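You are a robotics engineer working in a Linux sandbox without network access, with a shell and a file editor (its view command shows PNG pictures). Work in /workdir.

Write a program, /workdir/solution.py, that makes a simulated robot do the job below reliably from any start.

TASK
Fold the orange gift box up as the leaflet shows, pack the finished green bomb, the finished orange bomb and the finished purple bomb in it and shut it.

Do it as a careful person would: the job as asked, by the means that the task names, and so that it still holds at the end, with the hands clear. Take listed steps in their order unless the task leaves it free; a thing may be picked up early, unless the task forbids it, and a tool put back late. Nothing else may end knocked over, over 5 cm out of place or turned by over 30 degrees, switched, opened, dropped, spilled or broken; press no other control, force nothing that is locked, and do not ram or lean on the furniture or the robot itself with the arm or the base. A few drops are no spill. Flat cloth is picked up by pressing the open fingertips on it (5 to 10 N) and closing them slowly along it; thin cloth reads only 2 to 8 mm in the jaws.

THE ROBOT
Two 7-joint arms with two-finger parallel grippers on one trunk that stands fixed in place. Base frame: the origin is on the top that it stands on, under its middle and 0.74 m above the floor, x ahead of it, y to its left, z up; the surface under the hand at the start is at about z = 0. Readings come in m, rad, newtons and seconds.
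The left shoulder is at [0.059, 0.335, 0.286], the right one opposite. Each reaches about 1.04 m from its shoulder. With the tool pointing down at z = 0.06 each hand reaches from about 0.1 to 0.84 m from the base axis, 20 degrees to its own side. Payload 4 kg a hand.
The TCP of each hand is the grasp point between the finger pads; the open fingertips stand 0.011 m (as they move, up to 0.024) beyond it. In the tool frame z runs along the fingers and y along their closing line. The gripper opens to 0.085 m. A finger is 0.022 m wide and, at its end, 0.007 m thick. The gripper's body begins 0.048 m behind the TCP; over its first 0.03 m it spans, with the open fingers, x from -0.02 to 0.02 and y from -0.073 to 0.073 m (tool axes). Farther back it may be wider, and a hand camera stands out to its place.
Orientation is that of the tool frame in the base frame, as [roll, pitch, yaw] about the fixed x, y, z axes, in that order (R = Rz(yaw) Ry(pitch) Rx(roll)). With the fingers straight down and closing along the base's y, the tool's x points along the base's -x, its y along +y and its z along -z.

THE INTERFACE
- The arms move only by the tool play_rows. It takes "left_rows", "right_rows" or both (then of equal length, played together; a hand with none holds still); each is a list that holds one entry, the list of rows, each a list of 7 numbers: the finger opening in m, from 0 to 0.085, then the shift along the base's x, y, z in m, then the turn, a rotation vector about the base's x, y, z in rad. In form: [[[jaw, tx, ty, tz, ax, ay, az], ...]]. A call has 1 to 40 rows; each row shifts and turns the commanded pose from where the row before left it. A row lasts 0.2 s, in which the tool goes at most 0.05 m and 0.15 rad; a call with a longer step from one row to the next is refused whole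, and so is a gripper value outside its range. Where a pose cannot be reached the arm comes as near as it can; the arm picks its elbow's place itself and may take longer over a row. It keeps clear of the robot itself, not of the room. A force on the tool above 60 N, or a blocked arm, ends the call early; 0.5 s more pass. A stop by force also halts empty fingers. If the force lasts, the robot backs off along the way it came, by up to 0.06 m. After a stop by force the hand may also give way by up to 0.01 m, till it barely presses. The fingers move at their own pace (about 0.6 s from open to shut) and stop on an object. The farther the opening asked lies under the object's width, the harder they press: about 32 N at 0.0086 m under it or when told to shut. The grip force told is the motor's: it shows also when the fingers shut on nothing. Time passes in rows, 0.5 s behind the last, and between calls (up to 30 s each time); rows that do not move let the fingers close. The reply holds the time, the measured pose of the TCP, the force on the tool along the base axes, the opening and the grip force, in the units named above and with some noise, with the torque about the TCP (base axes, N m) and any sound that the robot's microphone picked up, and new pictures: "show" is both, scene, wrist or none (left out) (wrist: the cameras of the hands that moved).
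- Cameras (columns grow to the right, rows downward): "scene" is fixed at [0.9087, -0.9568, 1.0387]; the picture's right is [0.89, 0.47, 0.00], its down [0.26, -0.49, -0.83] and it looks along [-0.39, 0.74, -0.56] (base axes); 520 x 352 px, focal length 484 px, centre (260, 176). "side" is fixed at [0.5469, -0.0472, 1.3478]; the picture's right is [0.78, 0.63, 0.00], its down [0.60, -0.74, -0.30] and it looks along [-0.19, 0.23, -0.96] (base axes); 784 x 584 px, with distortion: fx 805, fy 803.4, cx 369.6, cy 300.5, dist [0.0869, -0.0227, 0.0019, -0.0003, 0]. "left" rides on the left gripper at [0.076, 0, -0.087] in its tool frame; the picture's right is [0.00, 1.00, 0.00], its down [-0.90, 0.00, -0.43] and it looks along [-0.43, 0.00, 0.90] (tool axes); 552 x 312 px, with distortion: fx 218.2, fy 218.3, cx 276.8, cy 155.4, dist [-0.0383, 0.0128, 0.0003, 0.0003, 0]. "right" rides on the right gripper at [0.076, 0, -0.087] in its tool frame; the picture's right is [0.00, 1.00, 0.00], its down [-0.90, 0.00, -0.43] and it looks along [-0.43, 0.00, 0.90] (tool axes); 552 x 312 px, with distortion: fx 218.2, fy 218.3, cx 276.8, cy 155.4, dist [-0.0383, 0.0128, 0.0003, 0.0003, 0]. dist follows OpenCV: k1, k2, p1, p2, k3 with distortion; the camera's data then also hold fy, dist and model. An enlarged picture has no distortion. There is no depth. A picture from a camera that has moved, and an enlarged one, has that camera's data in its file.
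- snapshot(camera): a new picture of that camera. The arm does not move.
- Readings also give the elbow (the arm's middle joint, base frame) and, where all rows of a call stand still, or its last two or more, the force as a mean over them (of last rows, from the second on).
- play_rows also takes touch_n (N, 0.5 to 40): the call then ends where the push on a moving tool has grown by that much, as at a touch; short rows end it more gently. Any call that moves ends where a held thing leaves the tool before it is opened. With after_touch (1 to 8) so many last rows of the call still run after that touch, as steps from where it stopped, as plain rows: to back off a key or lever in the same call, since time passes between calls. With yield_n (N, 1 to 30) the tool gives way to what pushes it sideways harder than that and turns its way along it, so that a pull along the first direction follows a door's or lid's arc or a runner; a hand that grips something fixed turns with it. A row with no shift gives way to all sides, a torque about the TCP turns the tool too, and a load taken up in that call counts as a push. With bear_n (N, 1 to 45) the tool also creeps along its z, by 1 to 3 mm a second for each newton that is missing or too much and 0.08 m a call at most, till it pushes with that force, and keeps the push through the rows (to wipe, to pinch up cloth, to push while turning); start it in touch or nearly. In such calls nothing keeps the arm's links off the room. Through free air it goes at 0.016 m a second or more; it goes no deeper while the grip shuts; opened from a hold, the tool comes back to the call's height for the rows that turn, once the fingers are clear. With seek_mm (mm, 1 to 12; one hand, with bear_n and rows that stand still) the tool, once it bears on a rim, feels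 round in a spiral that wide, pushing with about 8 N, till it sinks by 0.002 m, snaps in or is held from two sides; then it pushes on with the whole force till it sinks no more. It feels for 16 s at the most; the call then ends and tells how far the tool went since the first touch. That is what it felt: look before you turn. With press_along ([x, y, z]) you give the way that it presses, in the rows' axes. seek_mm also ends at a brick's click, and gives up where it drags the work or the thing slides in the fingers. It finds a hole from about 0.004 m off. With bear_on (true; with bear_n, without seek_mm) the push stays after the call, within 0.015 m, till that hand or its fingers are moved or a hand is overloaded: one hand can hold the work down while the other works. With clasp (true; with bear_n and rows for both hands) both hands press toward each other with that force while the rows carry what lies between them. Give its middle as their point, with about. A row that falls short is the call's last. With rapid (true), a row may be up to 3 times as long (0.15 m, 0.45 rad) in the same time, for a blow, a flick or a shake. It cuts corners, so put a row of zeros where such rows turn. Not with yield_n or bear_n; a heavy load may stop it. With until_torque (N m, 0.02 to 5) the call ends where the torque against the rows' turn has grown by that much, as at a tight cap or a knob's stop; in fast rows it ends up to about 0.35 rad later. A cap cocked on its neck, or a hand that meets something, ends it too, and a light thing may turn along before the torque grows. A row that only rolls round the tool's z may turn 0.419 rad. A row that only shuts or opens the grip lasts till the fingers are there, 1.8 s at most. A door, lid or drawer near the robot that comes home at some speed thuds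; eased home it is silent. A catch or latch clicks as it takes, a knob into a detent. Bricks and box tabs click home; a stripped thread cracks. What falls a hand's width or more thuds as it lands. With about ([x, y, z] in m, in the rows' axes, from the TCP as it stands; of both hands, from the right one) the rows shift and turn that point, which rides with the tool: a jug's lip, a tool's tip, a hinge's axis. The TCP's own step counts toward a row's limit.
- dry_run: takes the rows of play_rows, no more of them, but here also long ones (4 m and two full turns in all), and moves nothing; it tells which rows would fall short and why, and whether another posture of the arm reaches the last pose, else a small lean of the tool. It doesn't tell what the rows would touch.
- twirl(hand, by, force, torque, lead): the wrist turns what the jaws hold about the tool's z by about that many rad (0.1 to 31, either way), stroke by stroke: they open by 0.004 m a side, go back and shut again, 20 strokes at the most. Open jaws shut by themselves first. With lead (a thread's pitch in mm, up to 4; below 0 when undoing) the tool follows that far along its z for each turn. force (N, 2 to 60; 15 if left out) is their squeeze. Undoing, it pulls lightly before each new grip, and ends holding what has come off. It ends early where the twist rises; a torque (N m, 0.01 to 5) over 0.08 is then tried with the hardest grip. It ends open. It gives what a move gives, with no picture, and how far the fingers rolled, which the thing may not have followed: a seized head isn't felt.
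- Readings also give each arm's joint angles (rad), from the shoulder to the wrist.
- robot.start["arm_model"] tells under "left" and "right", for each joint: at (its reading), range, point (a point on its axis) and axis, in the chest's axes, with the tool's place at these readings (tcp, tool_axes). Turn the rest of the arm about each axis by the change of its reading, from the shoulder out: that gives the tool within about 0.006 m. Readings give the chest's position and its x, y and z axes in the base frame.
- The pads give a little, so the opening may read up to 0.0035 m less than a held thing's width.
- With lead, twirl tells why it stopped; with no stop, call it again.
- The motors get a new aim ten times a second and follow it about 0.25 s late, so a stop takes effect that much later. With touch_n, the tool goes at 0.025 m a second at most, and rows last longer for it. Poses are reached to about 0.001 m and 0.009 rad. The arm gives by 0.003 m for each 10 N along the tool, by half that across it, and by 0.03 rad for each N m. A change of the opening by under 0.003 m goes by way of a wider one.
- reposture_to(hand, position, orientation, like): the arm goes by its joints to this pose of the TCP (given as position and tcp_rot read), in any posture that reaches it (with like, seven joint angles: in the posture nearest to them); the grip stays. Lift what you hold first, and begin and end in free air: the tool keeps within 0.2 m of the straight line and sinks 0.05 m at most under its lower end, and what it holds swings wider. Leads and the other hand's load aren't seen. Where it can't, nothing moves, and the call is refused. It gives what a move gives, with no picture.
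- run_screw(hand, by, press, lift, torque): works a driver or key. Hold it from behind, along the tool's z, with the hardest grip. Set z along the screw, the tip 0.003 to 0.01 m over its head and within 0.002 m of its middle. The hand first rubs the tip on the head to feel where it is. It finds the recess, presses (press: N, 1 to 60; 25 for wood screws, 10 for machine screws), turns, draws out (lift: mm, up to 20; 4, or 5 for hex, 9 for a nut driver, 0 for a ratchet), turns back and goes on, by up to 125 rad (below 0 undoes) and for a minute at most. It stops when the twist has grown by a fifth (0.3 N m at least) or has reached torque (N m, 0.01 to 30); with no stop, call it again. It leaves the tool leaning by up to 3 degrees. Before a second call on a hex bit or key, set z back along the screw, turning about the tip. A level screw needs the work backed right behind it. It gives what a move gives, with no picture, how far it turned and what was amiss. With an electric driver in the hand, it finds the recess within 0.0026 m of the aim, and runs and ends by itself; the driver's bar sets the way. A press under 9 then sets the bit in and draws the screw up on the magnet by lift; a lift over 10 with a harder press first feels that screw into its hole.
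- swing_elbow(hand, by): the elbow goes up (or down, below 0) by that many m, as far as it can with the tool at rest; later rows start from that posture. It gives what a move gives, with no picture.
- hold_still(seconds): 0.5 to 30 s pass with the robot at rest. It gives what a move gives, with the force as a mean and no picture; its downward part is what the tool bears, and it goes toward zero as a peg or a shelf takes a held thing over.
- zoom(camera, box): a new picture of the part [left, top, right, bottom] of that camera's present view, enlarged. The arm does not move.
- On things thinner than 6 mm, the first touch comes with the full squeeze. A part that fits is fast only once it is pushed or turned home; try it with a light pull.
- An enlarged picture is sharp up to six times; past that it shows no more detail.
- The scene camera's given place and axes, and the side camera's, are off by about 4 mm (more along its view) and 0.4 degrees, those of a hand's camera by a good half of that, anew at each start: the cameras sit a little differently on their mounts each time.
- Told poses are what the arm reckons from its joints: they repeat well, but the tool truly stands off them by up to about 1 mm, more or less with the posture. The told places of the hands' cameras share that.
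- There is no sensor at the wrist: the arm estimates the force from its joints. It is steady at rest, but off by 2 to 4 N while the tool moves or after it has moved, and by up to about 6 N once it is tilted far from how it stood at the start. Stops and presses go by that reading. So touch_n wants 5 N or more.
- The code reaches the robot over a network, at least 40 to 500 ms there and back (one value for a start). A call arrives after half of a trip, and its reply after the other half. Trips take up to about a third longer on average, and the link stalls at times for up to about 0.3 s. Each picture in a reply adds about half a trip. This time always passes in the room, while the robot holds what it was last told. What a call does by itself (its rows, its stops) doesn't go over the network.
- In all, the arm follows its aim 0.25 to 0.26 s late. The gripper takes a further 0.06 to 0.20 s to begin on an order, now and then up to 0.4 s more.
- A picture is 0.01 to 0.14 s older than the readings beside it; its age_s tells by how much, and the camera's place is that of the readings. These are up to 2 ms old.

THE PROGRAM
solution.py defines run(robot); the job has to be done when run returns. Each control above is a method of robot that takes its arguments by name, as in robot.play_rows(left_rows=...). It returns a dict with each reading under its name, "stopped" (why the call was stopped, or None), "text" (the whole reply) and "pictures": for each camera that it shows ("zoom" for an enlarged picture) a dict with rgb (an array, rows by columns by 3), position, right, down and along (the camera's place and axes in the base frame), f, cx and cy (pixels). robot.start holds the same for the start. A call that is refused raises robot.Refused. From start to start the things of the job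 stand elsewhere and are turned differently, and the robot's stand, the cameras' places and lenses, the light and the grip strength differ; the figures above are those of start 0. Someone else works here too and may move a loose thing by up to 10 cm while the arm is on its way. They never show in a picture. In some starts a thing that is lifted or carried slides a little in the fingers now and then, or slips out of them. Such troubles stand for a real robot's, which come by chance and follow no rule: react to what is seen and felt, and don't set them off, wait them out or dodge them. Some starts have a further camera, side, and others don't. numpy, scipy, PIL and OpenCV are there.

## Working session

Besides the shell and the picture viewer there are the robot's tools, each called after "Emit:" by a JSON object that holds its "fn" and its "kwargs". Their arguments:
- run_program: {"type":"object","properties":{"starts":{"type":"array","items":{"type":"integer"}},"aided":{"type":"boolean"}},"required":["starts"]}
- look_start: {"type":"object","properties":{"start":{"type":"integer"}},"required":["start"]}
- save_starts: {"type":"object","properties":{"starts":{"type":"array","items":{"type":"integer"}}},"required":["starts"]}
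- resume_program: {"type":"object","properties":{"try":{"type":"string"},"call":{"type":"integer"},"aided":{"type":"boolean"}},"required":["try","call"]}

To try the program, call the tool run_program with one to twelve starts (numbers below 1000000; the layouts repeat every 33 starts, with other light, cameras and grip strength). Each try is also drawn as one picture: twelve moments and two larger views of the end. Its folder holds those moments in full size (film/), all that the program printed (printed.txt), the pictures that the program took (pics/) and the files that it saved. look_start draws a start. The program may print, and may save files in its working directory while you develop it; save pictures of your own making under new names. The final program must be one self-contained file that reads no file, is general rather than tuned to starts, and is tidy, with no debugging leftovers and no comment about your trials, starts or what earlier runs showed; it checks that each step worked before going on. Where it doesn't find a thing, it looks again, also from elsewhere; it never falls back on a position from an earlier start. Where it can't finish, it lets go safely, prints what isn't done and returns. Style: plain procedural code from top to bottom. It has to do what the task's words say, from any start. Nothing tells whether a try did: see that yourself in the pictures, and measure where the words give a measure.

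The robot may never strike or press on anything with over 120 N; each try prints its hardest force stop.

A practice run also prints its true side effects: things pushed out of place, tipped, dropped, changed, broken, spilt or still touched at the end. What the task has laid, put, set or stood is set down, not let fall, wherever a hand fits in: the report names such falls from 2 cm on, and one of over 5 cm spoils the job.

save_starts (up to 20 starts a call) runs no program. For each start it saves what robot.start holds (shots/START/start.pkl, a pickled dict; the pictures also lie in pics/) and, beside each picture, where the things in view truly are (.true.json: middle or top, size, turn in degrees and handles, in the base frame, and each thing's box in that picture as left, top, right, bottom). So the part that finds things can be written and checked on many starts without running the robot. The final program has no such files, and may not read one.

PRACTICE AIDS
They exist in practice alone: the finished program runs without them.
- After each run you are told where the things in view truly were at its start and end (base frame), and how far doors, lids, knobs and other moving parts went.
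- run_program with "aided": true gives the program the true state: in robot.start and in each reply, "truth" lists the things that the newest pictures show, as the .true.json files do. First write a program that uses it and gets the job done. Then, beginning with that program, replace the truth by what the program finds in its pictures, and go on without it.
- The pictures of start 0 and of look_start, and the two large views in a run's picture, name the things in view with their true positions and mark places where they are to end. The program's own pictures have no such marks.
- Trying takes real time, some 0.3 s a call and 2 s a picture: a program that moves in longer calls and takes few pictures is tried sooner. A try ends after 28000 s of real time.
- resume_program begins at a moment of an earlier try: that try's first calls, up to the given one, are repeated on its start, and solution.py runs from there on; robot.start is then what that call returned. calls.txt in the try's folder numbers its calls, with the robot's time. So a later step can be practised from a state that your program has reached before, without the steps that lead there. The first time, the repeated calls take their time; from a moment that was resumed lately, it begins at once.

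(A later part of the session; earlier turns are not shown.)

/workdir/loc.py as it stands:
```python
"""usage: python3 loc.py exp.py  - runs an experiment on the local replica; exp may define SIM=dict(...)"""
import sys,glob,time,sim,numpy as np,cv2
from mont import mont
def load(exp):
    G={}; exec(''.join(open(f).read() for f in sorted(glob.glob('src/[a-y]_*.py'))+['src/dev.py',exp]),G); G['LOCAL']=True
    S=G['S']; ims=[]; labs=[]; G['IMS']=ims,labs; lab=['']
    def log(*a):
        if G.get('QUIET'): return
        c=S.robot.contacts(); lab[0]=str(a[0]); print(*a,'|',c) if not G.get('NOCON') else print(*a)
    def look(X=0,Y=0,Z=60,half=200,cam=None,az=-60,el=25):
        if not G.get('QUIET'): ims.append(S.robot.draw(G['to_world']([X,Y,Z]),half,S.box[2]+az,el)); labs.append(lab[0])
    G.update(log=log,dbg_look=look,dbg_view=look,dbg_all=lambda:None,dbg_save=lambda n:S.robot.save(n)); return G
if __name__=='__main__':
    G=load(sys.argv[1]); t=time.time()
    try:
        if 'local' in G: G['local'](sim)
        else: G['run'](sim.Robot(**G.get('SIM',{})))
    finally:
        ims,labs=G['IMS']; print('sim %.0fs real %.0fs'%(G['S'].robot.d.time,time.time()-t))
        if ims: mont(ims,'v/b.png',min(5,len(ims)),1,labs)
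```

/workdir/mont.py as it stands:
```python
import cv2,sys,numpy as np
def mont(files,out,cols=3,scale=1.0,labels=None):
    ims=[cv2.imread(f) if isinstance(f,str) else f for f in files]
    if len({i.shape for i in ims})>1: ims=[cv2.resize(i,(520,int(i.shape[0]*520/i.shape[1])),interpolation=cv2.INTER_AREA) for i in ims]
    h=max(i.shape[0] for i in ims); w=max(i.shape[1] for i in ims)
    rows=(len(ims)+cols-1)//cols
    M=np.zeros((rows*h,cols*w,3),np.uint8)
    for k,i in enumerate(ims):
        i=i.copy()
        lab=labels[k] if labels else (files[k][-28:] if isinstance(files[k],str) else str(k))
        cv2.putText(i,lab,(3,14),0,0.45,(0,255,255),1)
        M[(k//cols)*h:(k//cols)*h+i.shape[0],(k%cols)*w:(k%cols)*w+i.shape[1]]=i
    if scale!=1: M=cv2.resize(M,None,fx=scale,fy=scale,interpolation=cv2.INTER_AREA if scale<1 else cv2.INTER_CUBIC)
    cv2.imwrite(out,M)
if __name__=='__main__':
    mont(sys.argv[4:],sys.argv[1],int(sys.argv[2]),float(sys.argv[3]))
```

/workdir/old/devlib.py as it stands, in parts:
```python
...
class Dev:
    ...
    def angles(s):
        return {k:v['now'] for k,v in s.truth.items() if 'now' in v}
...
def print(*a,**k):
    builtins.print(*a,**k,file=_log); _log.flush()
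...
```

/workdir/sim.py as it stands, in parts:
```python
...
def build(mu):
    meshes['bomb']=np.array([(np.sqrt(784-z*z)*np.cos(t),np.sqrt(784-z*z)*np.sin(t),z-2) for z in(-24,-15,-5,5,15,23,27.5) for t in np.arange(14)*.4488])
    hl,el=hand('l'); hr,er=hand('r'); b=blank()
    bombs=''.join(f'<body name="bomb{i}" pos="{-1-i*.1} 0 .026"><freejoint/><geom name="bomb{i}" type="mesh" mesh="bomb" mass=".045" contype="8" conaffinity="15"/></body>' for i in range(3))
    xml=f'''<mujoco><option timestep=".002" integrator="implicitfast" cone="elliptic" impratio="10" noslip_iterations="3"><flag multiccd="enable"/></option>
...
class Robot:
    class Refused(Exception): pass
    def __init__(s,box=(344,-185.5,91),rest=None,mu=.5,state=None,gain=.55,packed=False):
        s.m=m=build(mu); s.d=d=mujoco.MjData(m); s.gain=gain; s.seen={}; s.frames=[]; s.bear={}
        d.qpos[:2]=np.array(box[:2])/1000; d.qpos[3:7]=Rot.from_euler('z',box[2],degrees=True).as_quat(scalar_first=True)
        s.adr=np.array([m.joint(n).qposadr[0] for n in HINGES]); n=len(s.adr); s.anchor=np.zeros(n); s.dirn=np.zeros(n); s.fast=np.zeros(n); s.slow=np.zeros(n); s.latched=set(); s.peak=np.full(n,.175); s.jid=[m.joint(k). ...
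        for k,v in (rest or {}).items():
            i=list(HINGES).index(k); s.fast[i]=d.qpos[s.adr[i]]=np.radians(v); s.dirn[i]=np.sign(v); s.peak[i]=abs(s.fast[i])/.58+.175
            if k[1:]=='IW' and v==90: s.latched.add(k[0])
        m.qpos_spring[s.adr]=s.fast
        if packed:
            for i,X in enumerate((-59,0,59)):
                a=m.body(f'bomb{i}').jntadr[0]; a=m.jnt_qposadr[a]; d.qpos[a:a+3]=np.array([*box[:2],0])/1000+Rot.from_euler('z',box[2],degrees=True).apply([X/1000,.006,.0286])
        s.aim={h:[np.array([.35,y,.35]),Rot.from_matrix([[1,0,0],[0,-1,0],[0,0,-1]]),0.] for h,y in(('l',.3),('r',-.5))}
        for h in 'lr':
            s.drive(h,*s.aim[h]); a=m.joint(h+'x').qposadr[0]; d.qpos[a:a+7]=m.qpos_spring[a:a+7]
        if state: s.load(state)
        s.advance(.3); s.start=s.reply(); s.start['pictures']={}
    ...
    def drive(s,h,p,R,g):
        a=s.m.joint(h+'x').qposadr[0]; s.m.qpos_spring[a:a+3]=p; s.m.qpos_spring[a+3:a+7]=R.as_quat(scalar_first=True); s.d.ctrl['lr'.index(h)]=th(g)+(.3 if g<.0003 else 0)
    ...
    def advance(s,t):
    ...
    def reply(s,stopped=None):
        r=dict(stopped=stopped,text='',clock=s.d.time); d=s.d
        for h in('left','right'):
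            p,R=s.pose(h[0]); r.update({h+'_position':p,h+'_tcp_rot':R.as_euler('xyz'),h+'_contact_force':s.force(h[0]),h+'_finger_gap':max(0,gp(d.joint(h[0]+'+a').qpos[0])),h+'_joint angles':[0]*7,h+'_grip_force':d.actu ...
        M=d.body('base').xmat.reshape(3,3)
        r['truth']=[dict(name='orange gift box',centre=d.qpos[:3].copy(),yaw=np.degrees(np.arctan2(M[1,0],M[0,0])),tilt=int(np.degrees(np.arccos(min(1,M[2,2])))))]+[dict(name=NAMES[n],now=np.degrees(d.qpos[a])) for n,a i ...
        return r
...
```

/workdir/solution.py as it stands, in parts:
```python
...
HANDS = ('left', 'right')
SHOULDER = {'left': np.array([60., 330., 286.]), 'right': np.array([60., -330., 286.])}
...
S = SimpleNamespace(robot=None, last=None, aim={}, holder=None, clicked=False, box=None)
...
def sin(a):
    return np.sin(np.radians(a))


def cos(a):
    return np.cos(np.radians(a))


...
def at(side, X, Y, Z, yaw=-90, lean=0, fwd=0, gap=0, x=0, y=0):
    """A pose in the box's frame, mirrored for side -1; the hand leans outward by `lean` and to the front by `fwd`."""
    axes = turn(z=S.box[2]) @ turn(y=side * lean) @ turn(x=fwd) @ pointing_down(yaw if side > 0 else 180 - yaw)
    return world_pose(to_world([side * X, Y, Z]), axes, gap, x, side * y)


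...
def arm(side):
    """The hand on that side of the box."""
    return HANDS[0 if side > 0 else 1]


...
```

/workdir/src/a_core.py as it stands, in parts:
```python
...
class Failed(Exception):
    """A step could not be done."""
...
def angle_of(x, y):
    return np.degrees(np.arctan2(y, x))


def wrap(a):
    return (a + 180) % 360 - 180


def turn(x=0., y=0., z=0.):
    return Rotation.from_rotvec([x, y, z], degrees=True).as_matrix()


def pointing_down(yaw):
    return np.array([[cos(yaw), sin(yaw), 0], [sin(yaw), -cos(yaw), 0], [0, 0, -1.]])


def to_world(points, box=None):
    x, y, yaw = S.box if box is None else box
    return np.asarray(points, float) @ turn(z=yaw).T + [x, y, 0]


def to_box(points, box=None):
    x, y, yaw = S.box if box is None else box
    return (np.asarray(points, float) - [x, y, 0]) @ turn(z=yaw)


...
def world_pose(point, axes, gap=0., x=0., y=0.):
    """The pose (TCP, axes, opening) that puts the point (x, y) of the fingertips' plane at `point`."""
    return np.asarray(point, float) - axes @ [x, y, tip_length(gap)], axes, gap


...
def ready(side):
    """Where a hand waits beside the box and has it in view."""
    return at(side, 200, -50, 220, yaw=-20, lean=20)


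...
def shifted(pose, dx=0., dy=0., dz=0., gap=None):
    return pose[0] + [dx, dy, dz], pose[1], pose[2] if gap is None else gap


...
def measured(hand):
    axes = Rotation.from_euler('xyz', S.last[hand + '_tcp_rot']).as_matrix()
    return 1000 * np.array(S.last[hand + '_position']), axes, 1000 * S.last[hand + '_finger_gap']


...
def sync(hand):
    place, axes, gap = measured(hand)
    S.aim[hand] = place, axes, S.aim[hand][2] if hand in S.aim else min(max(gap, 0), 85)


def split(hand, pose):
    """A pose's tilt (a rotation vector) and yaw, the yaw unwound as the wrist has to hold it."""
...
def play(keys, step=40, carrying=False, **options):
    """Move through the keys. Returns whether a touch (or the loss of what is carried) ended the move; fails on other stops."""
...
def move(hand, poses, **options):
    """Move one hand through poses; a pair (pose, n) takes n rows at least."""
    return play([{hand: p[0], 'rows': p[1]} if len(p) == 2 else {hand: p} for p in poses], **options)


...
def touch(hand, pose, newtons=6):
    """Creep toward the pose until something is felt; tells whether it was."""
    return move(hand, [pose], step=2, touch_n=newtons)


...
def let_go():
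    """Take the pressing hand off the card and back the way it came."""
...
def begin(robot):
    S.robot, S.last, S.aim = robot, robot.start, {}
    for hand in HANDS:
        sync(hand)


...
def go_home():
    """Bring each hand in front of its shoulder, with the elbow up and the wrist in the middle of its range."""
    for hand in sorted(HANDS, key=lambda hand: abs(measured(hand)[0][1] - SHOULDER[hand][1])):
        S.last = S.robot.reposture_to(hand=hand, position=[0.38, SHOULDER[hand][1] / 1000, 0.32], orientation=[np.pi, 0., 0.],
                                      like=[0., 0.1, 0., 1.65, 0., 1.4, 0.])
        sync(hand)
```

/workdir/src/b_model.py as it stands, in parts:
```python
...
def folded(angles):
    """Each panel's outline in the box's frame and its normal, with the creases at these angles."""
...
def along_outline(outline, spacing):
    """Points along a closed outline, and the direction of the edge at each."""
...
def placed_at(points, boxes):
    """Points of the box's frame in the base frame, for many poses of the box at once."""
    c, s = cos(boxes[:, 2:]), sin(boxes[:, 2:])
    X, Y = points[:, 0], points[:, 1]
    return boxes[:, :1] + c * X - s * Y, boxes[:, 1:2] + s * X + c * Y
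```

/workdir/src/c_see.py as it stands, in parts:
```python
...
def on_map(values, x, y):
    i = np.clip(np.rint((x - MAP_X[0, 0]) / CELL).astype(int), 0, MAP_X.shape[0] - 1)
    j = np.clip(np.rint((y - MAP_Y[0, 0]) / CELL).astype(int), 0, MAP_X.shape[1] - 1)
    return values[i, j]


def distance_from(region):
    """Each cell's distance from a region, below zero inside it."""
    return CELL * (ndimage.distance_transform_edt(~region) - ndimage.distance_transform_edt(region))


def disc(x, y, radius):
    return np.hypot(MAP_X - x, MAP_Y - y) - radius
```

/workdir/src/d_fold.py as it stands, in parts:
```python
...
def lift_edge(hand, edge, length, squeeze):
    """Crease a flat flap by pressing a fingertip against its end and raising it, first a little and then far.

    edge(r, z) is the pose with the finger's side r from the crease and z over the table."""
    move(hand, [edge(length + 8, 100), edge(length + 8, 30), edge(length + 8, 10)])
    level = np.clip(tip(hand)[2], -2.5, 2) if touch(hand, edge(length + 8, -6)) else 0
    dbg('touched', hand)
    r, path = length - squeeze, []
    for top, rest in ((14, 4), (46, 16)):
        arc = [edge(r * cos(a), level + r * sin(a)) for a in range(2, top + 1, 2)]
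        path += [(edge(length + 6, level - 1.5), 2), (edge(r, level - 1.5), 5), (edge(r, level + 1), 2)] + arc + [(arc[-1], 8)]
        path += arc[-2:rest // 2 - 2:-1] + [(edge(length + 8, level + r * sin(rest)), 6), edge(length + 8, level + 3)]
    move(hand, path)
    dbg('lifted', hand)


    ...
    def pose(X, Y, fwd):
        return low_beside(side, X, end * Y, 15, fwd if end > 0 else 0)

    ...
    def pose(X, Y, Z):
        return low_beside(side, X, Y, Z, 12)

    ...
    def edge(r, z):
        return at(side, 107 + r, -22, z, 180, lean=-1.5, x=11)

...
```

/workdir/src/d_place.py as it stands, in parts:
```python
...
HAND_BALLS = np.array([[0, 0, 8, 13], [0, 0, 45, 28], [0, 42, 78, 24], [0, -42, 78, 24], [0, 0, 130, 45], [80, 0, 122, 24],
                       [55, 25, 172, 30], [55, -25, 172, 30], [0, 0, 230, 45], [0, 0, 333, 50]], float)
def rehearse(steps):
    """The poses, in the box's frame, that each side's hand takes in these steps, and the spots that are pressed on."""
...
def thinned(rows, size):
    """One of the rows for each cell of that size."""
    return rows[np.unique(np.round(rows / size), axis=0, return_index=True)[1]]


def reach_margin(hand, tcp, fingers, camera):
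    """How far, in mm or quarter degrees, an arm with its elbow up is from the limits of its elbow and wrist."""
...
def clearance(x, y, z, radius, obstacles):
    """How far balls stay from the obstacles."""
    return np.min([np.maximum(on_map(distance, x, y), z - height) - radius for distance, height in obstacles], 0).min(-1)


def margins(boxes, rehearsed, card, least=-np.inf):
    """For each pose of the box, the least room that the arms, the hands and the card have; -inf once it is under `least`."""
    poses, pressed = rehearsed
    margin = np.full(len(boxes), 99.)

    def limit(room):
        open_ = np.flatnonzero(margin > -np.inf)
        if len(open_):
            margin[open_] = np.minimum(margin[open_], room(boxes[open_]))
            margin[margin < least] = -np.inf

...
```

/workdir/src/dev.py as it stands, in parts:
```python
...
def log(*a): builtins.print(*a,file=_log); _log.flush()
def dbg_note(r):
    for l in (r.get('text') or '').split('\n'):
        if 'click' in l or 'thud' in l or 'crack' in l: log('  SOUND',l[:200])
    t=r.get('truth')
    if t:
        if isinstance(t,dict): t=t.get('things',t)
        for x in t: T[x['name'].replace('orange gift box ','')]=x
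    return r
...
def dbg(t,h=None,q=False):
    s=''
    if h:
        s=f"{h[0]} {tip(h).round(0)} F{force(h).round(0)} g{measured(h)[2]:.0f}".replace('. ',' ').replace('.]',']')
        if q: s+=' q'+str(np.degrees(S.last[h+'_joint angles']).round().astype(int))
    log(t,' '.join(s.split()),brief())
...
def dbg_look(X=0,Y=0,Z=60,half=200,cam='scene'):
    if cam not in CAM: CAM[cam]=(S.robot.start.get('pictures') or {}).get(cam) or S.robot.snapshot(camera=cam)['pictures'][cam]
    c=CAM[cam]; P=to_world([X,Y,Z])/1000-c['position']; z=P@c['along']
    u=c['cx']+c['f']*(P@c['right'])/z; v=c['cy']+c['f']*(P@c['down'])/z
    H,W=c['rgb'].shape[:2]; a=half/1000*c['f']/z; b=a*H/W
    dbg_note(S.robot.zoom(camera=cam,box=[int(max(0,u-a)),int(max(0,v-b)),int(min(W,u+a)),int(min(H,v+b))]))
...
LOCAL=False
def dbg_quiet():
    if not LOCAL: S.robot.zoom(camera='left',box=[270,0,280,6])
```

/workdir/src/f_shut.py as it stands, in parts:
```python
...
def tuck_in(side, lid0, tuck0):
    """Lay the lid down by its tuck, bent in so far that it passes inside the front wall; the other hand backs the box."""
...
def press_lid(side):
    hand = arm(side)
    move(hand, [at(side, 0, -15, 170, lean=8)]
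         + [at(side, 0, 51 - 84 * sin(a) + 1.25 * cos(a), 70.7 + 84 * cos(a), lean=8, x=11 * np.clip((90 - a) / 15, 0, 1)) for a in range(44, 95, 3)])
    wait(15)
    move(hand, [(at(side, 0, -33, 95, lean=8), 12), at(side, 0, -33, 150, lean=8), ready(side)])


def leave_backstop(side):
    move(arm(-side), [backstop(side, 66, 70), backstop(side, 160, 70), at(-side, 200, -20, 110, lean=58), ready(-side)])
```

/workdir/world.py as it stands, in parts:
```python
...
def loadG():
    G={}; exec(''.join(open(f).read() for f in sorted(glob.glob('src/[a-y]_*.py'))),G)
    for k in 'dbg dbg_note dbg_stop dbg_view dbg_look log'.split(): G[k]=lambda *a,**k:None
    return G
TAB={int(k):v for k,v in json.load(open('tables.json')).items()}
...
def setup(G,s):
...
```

View /workdir/v/a.png

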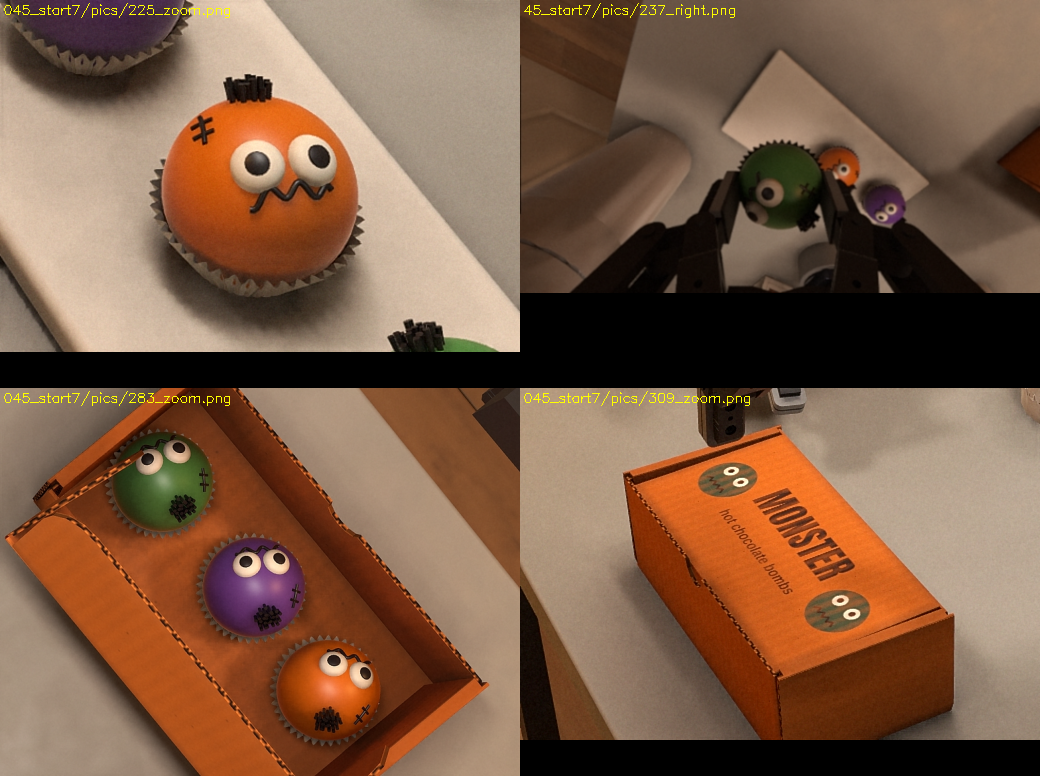

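```bash
cd /workdir
python3 - <<'E'
s=open('src/d_place.py').read()
a=s.index('def margins(')
s=s[:a]+'''def hand_room(hand, tcp, axes, obstacles):
    """How much room a hand and its arm have at these places of the TCP."""
    balls = tcp[..., None, :] + (HAND_BALLS[:, :3] * [1, 1, -1] + [0, 0, 24]) @ axes.T
    return np.minimum(clearance(*np.moveaxis(balls, -1, 0), HAND_BALLS[:, 3], obstacles), reach_margin(hand, tcp, axes[:, 2], axes[:, 0]))


def card_points(shapes):
    """Points along the card's edges, for each of these sets of crease angles."""
    return thinned(np.concatenate([along_outline(outline, 25)[0] for angles in shapes for outline, _ in folded(angles).values()]), 20)


def card_room(boxes, card):
    """How far the card stays from other things; lying flat it passes under the robot."""
    room = clearance(*placed_at(card, boxes), card[:, 2], 5, S.things)
    raised = card[card[:, 2] > 10]
    return np.minimum(room, clearance(*placed_at(raised, boxes), raised[:, 2], -5, S.robot_parts)) if len(raised) else room


def table_room(boxes, pressed=()):
    support = np.array([[90, 25, 0], [-90, 25, 0], [90, -25, 0], [-90, -25, 0], *pressed])
    return on_map(S.table, *placed_at(support, boxes)).min(-1) - 5


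def room_for(steps, shapes):
    """A function that tells, for poses of the box, the least room that these steps have (-inf once it is under `least`)."""
    def turned(vectors, boxes, shift):
        x, y = placed_at(vectors, boxes * [shift, shift, 1])
        return np.stack([x, y, np.broadcast_to(vectors[:, 2], x.shape)], -1)

    def arm_room(boxes, side, wrists):
        room = np.zeros(len(boxes))
        for hand in HANDS:
            mine = (side * sin(boxes[:, 2]) > 0) == (hand == 'left')
            room[mine] = reach_margin(hand, turned(wrists[:, :3], boxes[mine], 1), turned(wrists[:, 3:6] / 300, boxes[mine], 0),
                                      turned(wrists[:, 6:] / 100, boxes[mine], 0)).min(-1)
        return room

    def ball_room(boxes, balls):
        return clearance(*placed_at(balls, boxes), balls[:, 2], balls[:, 3], S.things + S.robot_parts)

    poses, pressed = rehearse(steps)
    limits = [(table_room, pressed), (card_room, card_points(shapes))]
    for side in (1, -1):
        wrists = np.array([[*tcp, *(300 * axes[:, 2]), *(100 * axes[:, 0])] for tcp, axes, _ in poses[side]])
        balls = np.concatenate([np.c_[tcp + (HAND_BALLS[:, :3] * [1, 1, -1] + [0, 0, 24]) @ axes.T, HAND_BALLS[:, 3]]
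                                for tcp, axes, _ in poses[side]])
        limits += [(arm_room, side, thinned(wrists, 40)), (ball_room, thinned(balls, 20))]

    def room(boxes, least=-np.inf):
        margin = np.full(len(boxes), 99.)
        for limit, *arguments in limits:
            left = np.flatnonzero(margin > -np.inf)
            margin[left] = np.minimum(margin[left], limit(boxes[left], *arguments))
            margin[margin < least] = -np.inf
        return margin
    return room


def lattice(*ranges):
    return np.stack(np.meshgrid(*ranges), -1).reshape(-1, len(ranges)).astype(float)


def apart(a, b):
    """How far two poses of the box lie apart, as its outer parts feel it."""
    step = np.asarray(a) - b
    return np.sqrt(step[..., 0] ** 2 + step[..., 1] ** 2 + (2.6 * wrap(step[..., 2])) ** 2)


def best_place(room):
    """The best pose of the box, the room that it leaves and its worth."""
    def ranked(boxes, least):
        margin = room(boxes, least)
        worth = np.minimum(margin, 26) - 0.06 * abs(wrap(boxes[:, 2] - 90)) - 0.02 * apart(boxes, S.box)
        order = np.argsort(-worth)
        return boxes[order], margin[order], worth[order]

    for least in (10, -25, -150):
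        boxes, margin, worth = ranked(lattice(range(130, 520, 15), range(-360, 361, 20), range(-175, 180, 10)), least)
        if margin[0] > -np.inf:
            break
    around = lattice(range(-10, 11, 5), range(-12, 13, 6), range(-6, 7, 3))
    return tuple(column[0] for column in ranked((boxes[:8, None] + around).reshape(-1, 3), margin[0]))


# ---------------------------------------------------------------- moving the box

def park(hand):
    """A hand's place out of the other's way."""
    return world_pose([330, 1.55 * SHOULDER[hand][1], 300], pointing_down(0))


def other(hand):
    return HANDS[hand == 'left']


def make_pushes():
    """Pushes on the flat blank's edges: the panel, the spot, the way into the card, and the blank's move after each stretch."""
    middle, radius, stretches = np.array([0., 59., 0.]), 150., np.array([0, 8, 16, 28, 44, 62, 82, 105, 130])
    pushes = []
    for side in (1, -1):
        for panel, X, Y, inward in (
                ('front', 30, -119, 90), ('front', 80, -119, 90), (('ear', side, -1), 151.5, -84, 180), (('ear', side, 1), 151.5, 84, 180),
                (('inner', side), 188, -49, 90), (('inner', side), 228, -47, 90), (('inner', side), 188, 49, -90),
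                (('inner', side), 228, 47, -90), (('inner', side), 248.5, -28, 180), (('inner', side), 248.5, 28, 180),
                (('wing', side), 158, 179, 180), (('wing', side), 135, 201, -110), ('tuck', 94, 245, 180), ('tuck', 45, 282, -90)):
            spot, normal = np.array([side * X, Y, 0.]), np.array([side * cos(inward), sin(inward), 0.])
            for slant in (-14, 0, 14):
                way = turn(z=slant) @ normal
                spin = np.cross(spot - middle, way)[2] / radius ** 2
                moves = [[*(middle + t * np.sinc(spin * t / 2 / np.pi) * turn(z=np.degrees(spin * t / 2)) @ way
                            - turn(z=np.degrees(spin * t)) @ middle)[:2], np.degrees(spin * t)]
                         for t in stretches / np.hypot(1, spin * radius)]
                pushes.append((panel, spot, normal, moves))
    return pushes


def composed(boxes, moves):
    """Poses of the box after moves given in its own frame."""
    c, s = cos(boxes[..., 2]), sin(boxes[..., 2])
    return boxes + np.stack(np.broadcast_arrays(c * moves[..., 0] - s * moves[..., 1], s * moves[..., 0] + c * moves[..., 1], moves[..., 2]), -1)


def plan_push(goal):
    """The first of a few pushes that bring the blank nearest to the goal: the hand, the spot, the way in and the blank's poses."""
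    shape, card = folded(S.angles), card_points([S.angles])
    _, spots, normals, moves = map(np.array, zip(*[(0, *push[1:]) for push in make_pushes() if shape[push[0]][0][:, 2].max() < 4]))
    fingers = (spots - 14 * normals)[:, None]
    least = min(card_room(S.box[None], card)[0] - 2, 8)
    beam, firsts, best = S.box[None], None, (apart(S.box, goal), None)
    for depth in range(1, 8):
        boxes = composed(beam[:, None, None], moves)
        tips = composed(boxes, fingers) * [1, 1, 0]
        free = (card_room(boxes.reshape(-1, 3), card) > least) & (table_room(boxes.reshape(-1, 3)) > 0)
        free = free.reshape(boxes.shape[:3]) & (on_map(S.table, tips[..., 0], tips[..., 1]) > 14)
        rooms = np.minimum.accumulate([hand_room(hand, tips + [0, 0, 24], pointing_down(0), S.things + S.robot_parts) for hand in HANDS], -1)
        free = np.logical_and.accumulate(free, -1) & (rooms.max(0) > 8)
        free[..., 0] = False
        found = np.argwhere(free)
        if not len(found):
            break
        found = found[np.argsort(apart(boxes[free], goal))]
        found = found[np.sort(np.unique(np.round(boxes[tuple(found.T)] / [30, 30, 12]), axis=0, return_index=True)[1])[:14]]
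        firsts = [firsts[i] if firsts else (HANDS[rooms[:, i, j, k].argmax()], spots[j], normals[j], boxes[i, j, :k + 1]) for i, j, k in found]
        beam = boxes[tuple(found.T)]
        best = min(best, (apart(beam[0], goal) + 4 * depth, firsts[0]), key=lambda plan: plan[0])
        if apart(beam[0], goal) < 10:
            break
    return best[1]


def push_blank(hand, spot, normal, boxes):
    def finger(box, off=0., z=-1.):
        way = turn(z=box[2]) @ normal
        return world_pose(to_world(spot, box) - way * (off + 11 * abs(way[0]) + 7 * abs(way[1])) + [0, 0, z], pointing_down(0))

    play([{other(hand): park(other(hand))}, {hand: finger(boxes[0], 6, 220)}])
    move(hand, [finger(boxes[0], 6, 25), (finger(boxes[0], 6), 4)] + [finger(box) for box in boxes] + [finger(boxes[-1], 4)], step=7)
    move(hand, [finger(boxes[-1], 4, 220)])
    S.box = boxes[-1]
    dbg('pushed to %s' % S.box, hand)


def carry(goal):
    """Slide the box to the goal, holding it by its front wall."""
    def grip(box, side, yaw, Z, gap):
        return world_pose(to_world([side * 30, -51, Z], box), pointing_down(box[2] + yaw), gap)

    way = S.box + np.linspace(0, 1, 7)[:, None] * [*(goal - S.box)[:2], wrap(goal[2] - S.box[2])]
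    hand, side, yaw = max(((hand, side, yaw) for hand in HANDS for side in (1, -1) for yaw in (0, 180)), key=lambda choice: min(
        hand_room(choice[0], *grip(box, *choice[1:], 45, 0)[:2], S.things + S.robot_parts) for box in way))
    play([{other(hand): park(other(hand))}, {hand: grip(way[0], side, yaw, 200, 36)}])
    move(hand, [grip(way[0], side, yaw, 45, 36), (grip(way[0], side, yaw, 45, 0), 6)])
    move(hand, [grip(box, side, yaw, 47, 0) for box in way] + [grip(way[-1], side, yaw, 45, 0)], step=12)
    move(hand, [(grip(way[-1], side, yaw, 45, 36), 4), grip(way[-1], side, yaw, 200, 36)])
    S.box = way[-1]
    dbg('carried to %s' % S.box, hand)


def make_room(room):
    """Push or carry the box until the coming steps have room, and bring the hands to its sides."""
    goal, margin, _ = (S.box, 0, 0) if room(S.box[None])[0] > 10 else best_place(room)
    dbg('room %.0f, %.0f at %s' % (room(S.box[None])[0], margin, goal))
    for count in range(16):
        if room(S.box[None])[0] > min(margin, 20) - 5 - count / 2:
            break
        if S.angles.get('front', 0) > 70:
            carry(goal)
            break
        push = plan_push(goal)
        if not push:
            break
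        push_blank(*push)
        look_from_above()
    play([{arm(side): ready(side) for side in (1, -1)}])
    look()
'''
open('src/d_place.py','w').write(s)
E
cat > src/e_pack.py <<'E'


# ---------------------------------------------------------------- packing

BOMB_RADIUS = 25.5


def around_bomb(centre, axes, gap):
    """The pose with the pads' ends just past a bomb's middle."""
    return world_pose(centre + 3.5 * axes[:, 2], axes, gap)


def way_in(X, fwd, gap):
    """The poses that bring a bomb over the front wall and down onto the box's floor."""
    axes = at(1, 0, 0, 0, fwd=fwd)[1]
    return [around_bomb(to_world([X, Y, Z]), axes, gap) for Y, Z in ((-110, 150), (-8, 138), (-3, 62), (-3, 27))]


def reach_in(side):
    move(arm(side), way_in(0, 0, 50) + way_in(0, 20, 50))


def choose_grip(centre, X):
    """The hand, its lean and its axes at the bomb that suit both the picking and the putting."""
    def worth(choice):
        hand, fwd, axes = choice
        tall = [thing for thing in S.things if thing[1] > 100] + S.robot_parts
        poses = [around_bomb(centre + [0, 0, z], axes, 50) for z in (0, 120)] + way_in(X, fwd, 50)
        swing = abs(split(hand, poses[0])[1] - split(hand, poses[-1])[1])
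        return min(40, *(hand_room(hand, *pose[:2], tall) for pose in poses)) - 0.5 * fwd - 0.03 * swing - 0.01 * abs(centre[1] - SHOULDER[hand][1])

    return max(((hand, fwd, turn(z=yaw) @ at(1, 0, 0, 0, fwd=fwd)[1]) for hand in HANDS for fwd in (0, 10, 20) for yaw in range(-180, 180, 10)), key=worth)


def holds_bomb(hand):
    return 46 < measured(hand)[2] < 56 and S.last[hand + '_grip_force'] > 1.5


def pack(colour, side):
    """Pick a bomb up, set it down near the box's middle and slide it to that side (0: leave it there)."""
    hand, fwd, axes = choose_grip(S.bombs[colour], 15 * side)
    dbg('grip %s %s %s %.0f' % (colour, hand, fwd, angle_of(*axes[:2, 0])))
    play([{other(hand): park(other(hand))}, {hand: shifted(S.aim[hand], dz=max(240 - S.aim[hand][0][2], 0))},
          {hand: around_bomb(S.bombs[colour] + [0, 0, 170], axes, 72)}])
    for height in (170, 60):
        for _ in range(3):
            aimed = S.bombs[colour]
            move(hand, [around_bomb(aimed + [0, 0, height], axes, 72)])
            find_bomb(colour, hand)
            if np.linalg.norm(S.bombs[colour] - aimed) < 10:
                break
            move(hand, [around_bomb(aimed + [0, 0, 170], axes, 72)])
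    centre = S.bombs[colour]
    move(hand, [around_bomb(centre + [0, 0, 45], axes, 72), (around_bomb(centre, axes, 72), 5), (around_bomb(centre, axes, 56), 3)])
    for gap in (52, 48, 45):
        move(hand, [(shifted(S.aim[hand], gap=gap), 4)])
        dbg('closed %s' % S.last[hand + '_grip_force'], hand)
        if S.last[hand + '_grip_force'] > 3:
            break
    path = way_in(15 * side, fwd, gap)
    if not holds_bomb(hand) or move(hand, [(shifted(S.aim[hand], dz=15), 3), shifted(S.aim[hand], dz=115)], carrying=True):
        raise Failed(f'the {colour} bomb was not picked up')
    if move(hand, path[:2], step=30, carrying=True) or not holds_bomb(hand):
        raise Failed(f'the {colour} bomb slipped')
    move(hand, [path[2], (path[3], 6)], step=25, carrying=True)
    dbg('down', hand)
    move(hand, [(shifted(path[3], gap=gap + 6), 3), shifted(path[1], gap=gap + 6)])
    if side:
        def finger(X, Z):
            return at(side, X, 0, Z, fwd=fwd, y=-7)

        move(hand, [finger(-25, 135), finger(-25, 17), (finger(37, 17), 10), finger(25, 17), finger(0, 135)])
    move(hand, [shifted(path[0], gap=0)])
E
cat > src/g_main.py <<'E'


# ---------------------------------------------------------------- the job

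WALLS_UP = {'front': 90, 'back': 90}
TRAY = {**WALLS_UP, **{(part, side): 90 for part in ('outer', 'top', 'inner') for side in (1, -1)}}


def angle(crease):
    return S.angles.get(crease, 0)


def held(hold, steps, creases):
    """Hold the box down, see where exactly it lies, do the steps, let go and see what the creases have come to."""
    before = S.box
    hold[0](*hold[1:])
    look()
    if apart(before, S.box) > 9:
        raise Failed('the box is no longer where it was')
    for step, *arguments in steps:
        step(*arguments)
    let_go()
    look(*creases)


def withdraw():
    """Open the fingers a little, take both hands straight up and away."""
    S.holder = None
    for hand in HANDS:
        sync(hand)
    for attempt in range(3):
        try:
            play([{hand: shifted(S.aim[hand], gap=min(measured(hand)[2] + 12, 85)) for hand in HANDS} | {'rows': 3},
                  {hand: shifted(S.aim[hand], dz=max(300 - S.aim[hand][0][2], 0), gap=min(measured(hand)[2] + 12, 85)) for hand in HANDS}], step=15)
            break
        except Failed:
            continue
    go_home()


def until(done, what, attempt, tries=4):
    """Repeat an attempt, which is told its number, until its result is seen."""
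    for number in range(tries):
        if done():
            return
        try:
            attempt(number)
        except Failed as why:
            print(f'{what}: {why}; trying again')
            dbg('FAILED %s: %s' % (what, why))
            withdraw()
            look_from_above()
        dbg('== ' + what)
    if not done():
        raise Failed(what)


def raise_walls():
    """Stand the back and the front wall up. Returns the side of the box that the farther arm works on."""
    rooms = {side: room_for([(hold_back_wall, -side), (crease_front_wall, -side, 6), (crease_back_wall, -side), (hold_side_flap, side),
                             (stand_back_wall, side), (fold_back_wall, side, 159), (fold_front_wall, side, 158)],
                            [{}, {'back': 25}, {'back': 60}, {'back': 155, 'lid': -10}]) for side in (1, -1)}
    side = max(rooms, key=lambda side: best_place(rooms[side])[2])

    def front_crease(number):
        make_room(rooms[side])
        held((hold_back_wall, -side), [(crease_front_wall, -side, 6 + 1.5 * number)], ['front'])

    def back_crease(number):
        make_room(rooms[side])
        held((hold_back_wall, -side), [(crease_back_wall, -side)], ['front', 'back', 'lid'])

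    def back_wall(number):
        make_room(rooms[side])
        held((hold_side_flap, side), [(stand_back_wall, side)] * int(angle('back') < 50) + [(fold_back_wall, side, 159 + 2 * number)], ['back', 'lid'])

    def front_wall(number):
        make_room(rooms[side])
        held((hold_side_flap, side), [(fold_front_wall, side, 158 + 2 * number)], ['front'])

    until(lambda: angle('front') > 9, 'creasing the front wall', front_crease, 5)
    until(lambda: angle('back') > 11, 'creasing the back wall', back_crease)
    until(lambda: angle('back') > 82, 'standing the back wall up', back_wall)
    until(lambda: angle('front') > 82, 'standing the front wall up', front_wall)
    return side


def turn_ears_in(side, square):
    def attempt(number):
        steps = [(fold_ears, side, {end: 165 + 3 * number for end in (1, -1) if angle(('ear', side, end)) < 80})] + [(square_walls, side)] * square
        make_room(room_for([(hold_floor, side)] + steps, [S.angles]))
        held((hold_floor, side), steps, [('ear', side, 1), ('ear', side, -1), 'front', 'back'])

    until(lambda: min(angle(('ear', side, end)) for end in (1, -1)) > 80, 'turning the ears in', attempt)


def make_side_wall(side):
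    hold = hold_floor, side, 36, 16, 4
    room = room_for([hold, (crease_side, side, 7), (roll_side, side)], [S.angles, {**S.angles, ('outer', side): 50}])

    def crease(number):
        make_room(room)
        held(hold, [(crease_side, side, 7 + 1.5 * number)], [('outer', side)])

    def roll(number):
        make_room(room)
        held(hold, [(roll_side, side)], [('outer', side), ('top', side), ('inner', side)])

    until(lambda: angle(('outer', side)) > 8, 'creasing a side flap', crease, 5)
    until(lambda: sum(angle((part, side)) for part in ('outer', 'top', 'inner')) > 260, 'rolling a side wall', roll, 2)


def turn_wing_in(side):
    def attempt(number):
        hold, step = (hold_floor, side, 22, 50), (fold_wing, side, 175 + 3 * number)
        make_room(room_for([hold, step], [S.angles]))
        held(hold, [step], [('wing', side)])

    until(lambda: angle(('wing', side)) > 88, 'turning a wing in', attempt)


def bend_tuck(side):
    def attempt(number):
        hold, step = (hold_floor, side, 22, 50), (crease_tuck, side)
        make_room(room_for([hold, step], [S.angles, {**S.angles, 'lid': -58}]))
        held(hold, [step], ['lid', 'tuck'])

    until(lambda: angle('tuck') > 30, 'creasing the tuck', attempt, 2)


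def in_box(colour):
    X, Y, Z = to_box(S.bombs[colour])
    return abs(X) < 90 and abs(Y) < 40


def pack_and_shut():
    rooms = {side: room_for([(reach_in, 1), (reach_in, -1), (tuck_in, side, -28, 45), (press_lid, side), (leave_backstop, side)], [S.angles])
             for side in (1, -1)}
    side = max(rooms, key=lambda side: best_place(rooms[side])[2])
    for colour, place in (('green', 1), ('orange', -1), ('purple', 0)):
        def attempt(number):
            make_room(rooms[side])
            pack(colour, place)
            find_bomb(colour, None)

        until(lambda: in_box(colour), f'packing the {colour} bomb', attempt)

    def shut(number):
        make_room(rooms[side])
        look('lid', 'tuck')
        tuck_in(side, angle('lid') + angle('back') - 90, angle('tuck'))
        press_lid(side)
        leave_backstop(side)
        look('lid', 'tuck')

    until(lambda: angle('lid') > 84, 'shutting the lid', shut, 1)


def run(robot):
    begin(robot)
    try:
        go_home()
        survey()
        side = raise_walls()
        turn_ears_in(side, False)
        turn_ears_in(-side, True)
        make_side_wall(-side)
        make_side_wall(side)
        turn_wing_in(side)
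        turn_wing_in(-side)
        bend_tuck(-side)
        pack_and_shut()
    except Failed as why:
        print('Not done:', why)
        withdraw()
    dbg_end()
E
cat > aided.py <<'E'
# ---- development: truth instead of vision, pictures recorded
import pickle
TABLES=__TABLES__
NAMES={'front':'front wall','back':'back wall','lid':'lid','tuck':'tuck flap'}
for _s,_n in((1,'right'),(-1,'left')):
    NAMES.update({('ear',_s,1):_n+' back ear',('ear',_s,-1):_n+' front ear',('wing',_s):_n+' lid wing',('outer',_s):_n+' outer wall',('top',_s):_n+' wall top',('inner',_s):_n+' inner wall'})
REC=[]
def true_state():
    t=T['orange gift box']
    return dict(box=np.array([t['centre'][0]*1000,t['centre'][1]*1000,t['yaw']],float),tilt=t['tilt'],angles={k:T[n]['now'] for k,n in NAMES.items() if n in T},
        bombs={c:1000*np.array(T[f'finished {c} bomb']['centre']) for c in('green','orange','purple') if f'finished {c} bomb' in T},
        fine={k:np.array(T[n]['centre'])*1000 for k,n in NAMES.items() if n in T})
def record(tag,hands=HANDS,arg=None):
    pics={}; fresh=set()
    for h in hands:
        if LOCAL: dbg_note(S.last); continue
        r=dbg_note(S.robot.snapshot(camera=h)); p=dict(r['pictures'][h]); p['rgb']=cv2.imencode('.png',np.asarray(p['rgb']))[1]; pics[h]=p
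        t=r.get('truth') or []; t=t.get('things',t) if isinstance(t,dict) else t
        fresh|={x['name'].replace('orange gift box ','') for x in t}
    st=true_state()
    REC.append(dict(tag=tag,arg=arg,pics=pics,truth=st,fresh=[k for k,n in NAMES.items() if n in fresh],prior=(None if S.box is None else np.array(S.box),dict(S.angles)),
        hands={h:measured(h) for h in HANDS},joints={h:S.last[h+'_joint angles'] for h in HANDS},holder=bool(S.holder)))
    if not LOCAL:
        with open('rec.pkl','ab') as f: pickle.dump(REC[-1],f)
    return st
def look(*creases):
    st=record('look',arg=creases); S.box=st['box']; S.angles=st['angles']
    miss=[c for c in creases if c not in REC[-1]['fresh']]
    if miss and not LOCAL: log('  stale',miss)
def above(x,y,yaw=0):
    return {h:world_pose([np.clip(x,300,450),np.clip(y,-280,280)+k*150,360],pointing_down(k*yaw)) for h,k in zip(HANDS,(1,-1))}
def look_from_above():
    x,y,_=to_world([0,59,0]); play([above(x+45,y)]); st=record('above'); S.box=st['box']; S.angles=st['angles']; true_things(st)
def find_bomb(colour,hand):
    st=record('bomb',[hand] if hand else HANDS,colour); true_things(st)
def true_things(st):
    S.bombs=st['bombs']; out=[p for p in S.bombs.values() if abs(to_box(p)[0])>100 or abs(to_box(p)[1])>50]
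    if out and S.things: S.things[0]=(np.min([disc(*p[:2],30) for p in out],0),74)
def survey():
    dbg_note(S.robot.start)
    for key in ({h:world_pose([440,k*180,400],pointing_down(0)) for h,k in zip(HANDS,(1,-1))},):
        play([key]); st=record('survey')
    S.box=st['box']; S.angles=st['angles']; X,Y=MAP_X,MAP_Y
    n=min(TABLES,key=lambda n:apart(TABLES[n][0],S.box)); log('layout',n)
    def rect(cx,cy,a,hu,hv): return (abs((X-cx)*cos(a)+(Y-cy)*sin(a))<hu)&(abs(-(X-cx)*sin(a)+(Y-cy)*cos(a))<hv)
    a,e,v0=TABLES[n][1]; u,v=e-400,v0+550
    S.table=-distance_from(rect(u*cos(a)-v*sin(a),u*sin(a)+v*cos(a),a,400,550))
    B=S.bombs=st['bombs']; w=B['purple']-B['green']
    S.things=[(np.min([disc(*p[:2],30) for p in B.values()],0),74),(distance_from(rect(*B['orange'][:2],angle_of(*w[:2]),140,60)),13)]
    if n in(18,30): cx,cy,a={18:(571,-46,-104),30:(568,135,-94)}[n]; S.things.append((distance_from(rect(cx,cy,a,265,90)),280))
    S.robot_parts=[(np.minimum(np.minimum(disc(60,330,55),disc(60,-330,55)),disc(0,0,35)),400)]
    x,y,_=to_world([0,59,0])
    for yaw in (0,60,-60):
        play([above(x+45*cos(yaw),y,yaw)]); record('calibrate')
    play([above(x+45,y)])
def dbg_end():
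    dbg('end'); log('clock',S.last['clock'],{c:to_box(p).round() for c,p in true_state()['bombs'].items()})
    if not LOCAL: dbg_look(0,0,50,170); dbg_quiet()
E
python3 - <<'E'
from world import *
G=loadG(); T={}
for n in range(33):
    setup(G,n); a,e,v=TAB[n][:3]; T[n]=(G['S'].box.tolist(),(round(a/45)*45,round(e),round(v)))
s=open('aided.py').read().replace('__TABLES__',repr(T)); open('aided.py','w').write(s)
E
cat > plan1.py <<'E'
"""offline: placement + push plan for true layouts"""
from world import *; import time,sys
G=loadG(); globals().update({k:v for k,v in G.items() if not k.startswith('__')})
rng=np.random.default_rng(0)
for n in map(int,sys.argv[1:]):
    setup(G,n); S.angles={}; t=time.time()
    rooms={side: room_for([(hold_back_wall, -side), (crease_front_wall, -side, 6), (crease_back_wall, -side), (hold_side_flap, side),
        (stand_back_wall, side), (fold_back_wall, side, 159), (fold_front_wall, side, 158)],[{}, {'back': 25}, {'back': 60}, {'back': 155, 'lid': -10}]) for side in (1, -1)}
    B={s:best_place(rooms[s]) for s in rooms}; s=max(B,key=lambda s:B[s][2]); goal,m,_=B[s]; room=rooms[s]
    o=f"{n} {S.box.round()} m{room(S.box[None])[0]:.0f} -> s{s} {goal} m{m:.0f} ({time.time()-t:.0f}s)"
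    for count in range(16):
        if room(S.box[None])[0]>min(m,20)-5-count/2: break
        p=plan_push(goal)
        if not p: o+=' stuck'; break
        d=apart(p[3][-1],S.box); S.box=p[3][-1]+rng.normal(size=3)*[1,1,.5]*d*.06; o+=f" {p[0][0]}{d:.0f}"
    print(o,S.box.round(),'m%.0f'%room(S.box[None])[0],'%.0fs'%(time.time()-t),flush=True)
E
(python3 plan1.py $(seq 0 2 32) > /tmp/a.txt 2>&1 &); python3 plan1.py $(seq 1 2 31) > /tmp/b.txt 2>&1; sleep 15; cat /tmp/a.txt /tmp/b.txt | sed 's/\. / /g; s/\.]/]/g; s/  */ /g' | sort -n
```

```text
0 [319 187 115] m-57 -> s-1 [395 192 89] m27 (1s) r46 r44 [392 184 98] m16 1s
1 [ 263 -156 58] m-145 -> s1 [ 395 -192 91] m27 (2s) l29 l136 l68 [ 399 -192 91] m27 2s
2 [ 229 -287 95] m-59 -> s1 [ 370 -200 88] m24 (1s) l87 r151 l89 r53 [ 364 -193 88] m20 2s
3 [ 397 -177 58] m-44 -> s1 [ 405 -186 91] m27 (1s) l88 [ 381 -212 89] m22 2s
4 [ 291 -233 76] m-34 -> s1 [ 395 -194 91] m27 (2s) l104 r73 [ 400 -208 91] m15 2s
5 [339 110 88] m-160 -> s1 [ 395 -192 91] m27 (1s) r122 r136 r67 l51 [ 399 -189 92] m25 2s
6 [ 310 -227 61] m-49 -> s1 [ 395 -194 91] m27 (2s) l62 r126 [ 398 -153 95] m15 2s
7 [ 344 -185 91] m11 -> s1 [ 395 -200 92] m24 (1s) l44 [ 389 -193 91] m15 1s
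8 [ 363 -229 93] m3 -> s1 [ 395 -194 91] m27 (1s) r53 l46 [ 391 -195 92] m24 1s
9 [ 231 -212 112] m-41 -> s1 [ 395 -194 91] m27 (1s) l138 r113 l86 [ 399 -194 92] m26 2s
10 [ 182 -135 119] m-37 -> s1 [ 325 -194 85] m12 (1s) r66 l87 r30 l81 l9 [ 329 -192 87] m11 1s
11 [ 246 -229 49] m-107 -> s1 [ 365 -200 88] m23 (1s) r88 l80 l44 l44 stuck [ 369 -192 91] m11 2s
12 [ 285 -223 134] m-86 -> s1 [ 395 -194 91] m27 (1s) l128 l47 r30 [ 390 -196 93] m21 2s
13 [309 -44 117] m-61 -> s1 [ 400 -186 92] m26 (2s) r26 r151 l27 [ 397 -184 91] m24 2s
14 [ 204 -101 58] m-197 -> s1 [250 -20 162] m8 (2s) r140 l104 l68 r30 r16 [250 -21 163] m4 3s
15 [ 275 -306 68] m-46 -> s1 [ 350 -214 81] m22 (1s) r124 l82 r17 r8 [ 348 -214 82] m18 1s
16 [ 305 -148 85] m-19 -> s1 [ 370 -200 88] m24 (1s) l69 l67 r33 [ 365 -196 88] m21 1s
17 [ 243 -214 109] m-48 -> s1 [ 395 -194 91] m27 (1s) l135 r98 l67 [ 382 -198 91] m22 2s
18 [138 99 -89] m-134 -> s1 [175 68 -11] m-3 (4s) l81 r102 l89 r16 l8 [176 68 -11] m-3 5s
19 [ 272 -184 61] m-103 -> s1 [ 375 -206 88] m25 (1s) l67 l105 r75 [ 366 -201 85] m21 2s
20 [ 262 -105 122] m-63 -> s1 [ 355 -212 82] m22 (1s) r134 l85 r16 [ 357 -215 82] m19 1s
21 [296 146 101] m-31 -> s-1 [405 174 88] m22 (1s) r64 r62 l33 [401 169 90] m17 1s
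22 [ 247 -147 120] m-43 -> s1 [ 325 -194 85] m11 (1s) r47 l104 [ 330 -191 86] m7 1s
23 [290 143 70] m-55 -> s-1 [395 192 89] m27 (1s) r105 l73 [393 194 91] m26 1s
24 [ 352 -108 115] m-16 -> s1 [ 395 -192 91] m27 (1s) l67 l67 r30 [ 395 -163 98] m15 1s
25 [168 -54 68] m-218 -> s1 [230 -46 155] m-3 (2s) r109 l109 l69 l65 stuck [224 -45 152] m-11 3s
26 [ 182 -82 -151] m-149 -> s1 [ 365 -200 88] m23 (1s) r128 l140 r99 l64 [ 361 -199 -272] m22 1s
27 [ 312 -199 120] m-40 -> s1 [ 345 -212 82] m20 (1s) r126 r97 l29 [ 353 -210 84] m17 1s
28 [ 175 -195 59] m-101 -> s1 [270 0 168] m12 (1s) r140 l81 l134 l68 r16 [269 -3 169] m6 2s
29 [ 231 -112 67] m-158 -> s1 [260 -8 165] m9 (2s) r140 l128 r33 l52 l23 [263 -4 163] m3 2s
30 [141 80 -81] m-174 -> s1 [170 74 -8] m-5 (4s) r65 l37 l140 l62 l61 [168 74 -9] m-5 5s
31 [252 -91 78] m-103 -> s1 [ 325 -194 85] m11 (1s) r85 l82 l29 [ 327 -200 84] m7 1s
32 [ 316 -106 67] m-100 -> s1 [ 395 -192 91] m27 (1s) l86 l97 [ 363 -179 94] m17 2s
```

```bash
cd /workdir; python3 - <<'E'
s=open('src/d_fold.py').read()
s=s.replace("if touch(hand, edge(length + 8, -6)) else 0","if touch(hand, edge(length + 8, -6)) else -3")
open('src/d_fold.py','w').write(s)
s=open('sim.py').read()
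s=s.replace("        return r\n    def play_rows","        r['truth']+=[dict(name=f'finished {c} bomb',centre=d.body(f'bomb{i}').xpos.copy(),tilt=0) for i,c in enumerate(('green','orange','purple'))]\n        return r\n    def reposture_to(s,hand,position,orientation,like=None):\n        h=hand[0]; s.aim[h][:2]=np.array(position),Rot.from_euler('xyz',orientation); s.drive(h,*s.aim[h]); a=s.m.joint(h+'x').qposadr[0]; s.d.qpos[a:a+7]=s.m.qpos_spring[a:a+7]; s.advance(.3); return s.reply()\n    def play_rows")
s=s.replace("        s.aim={h:[np.array([.35,y,.35])","        for i,p in enumerate(bombs): a=m.jnt_qposadr[m.body(f'bomb{i}').jntadr[0]]; d.qpos[a:a+2]=np.array(p[:2])/1000\n        s.aim={h:[np.array([.35,y,.35])").replace("packed=False):","packed=False,bombs=()):")
s=s.replace("meshes['bomb']=np.array([(np.sqrt(784-z*z)*np.cos(t),np.sqrt(784-z*z)*np.sin(t),z-2) for z in(-24,-15,-5,5,15,23,27.5) for t in np.arange(14)*.4488])","meshes['bomb']=np.array([(r*np.cos(t),r*np.sin(t),z) for z,r in((-26,19),(-8,25),(0,25.7),(8,24),(16,19.5),(23,11),(25.5,3)) for t in np.arange(24)*.2618])")
open('sim.py','w').write(s)
E
cat > l1.py <<'E'
exec(open('aided.py').read())
SIM=dict(box=(310,-227,61),bombs=[(393,239),(303,245),(213,252)]); NOCON=True
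E
time python3 loc.py l1.py 2>&1 | cut -c1-170 | tail -70
```

```text
sim 2s real 0s
Traceback (most recent call last):
  File "/workdir/loc.py", line 17, in <module>
    else: G['run'](sim.Robot(**G.get('SIM',{})))
          ~~~~~~~~^^^^^^^^^^^^^^^^^^^^^^^^^^^^^^
  File "<string>", line 1041, in run
  File "<string>", line 42, in survey
  File "<string>", line 20, in record
  File "<string>", line 12, in true_state
KeyError: 'centre'
real	0m0.871s
user	0m1.016s
sys	0m0.040s
```

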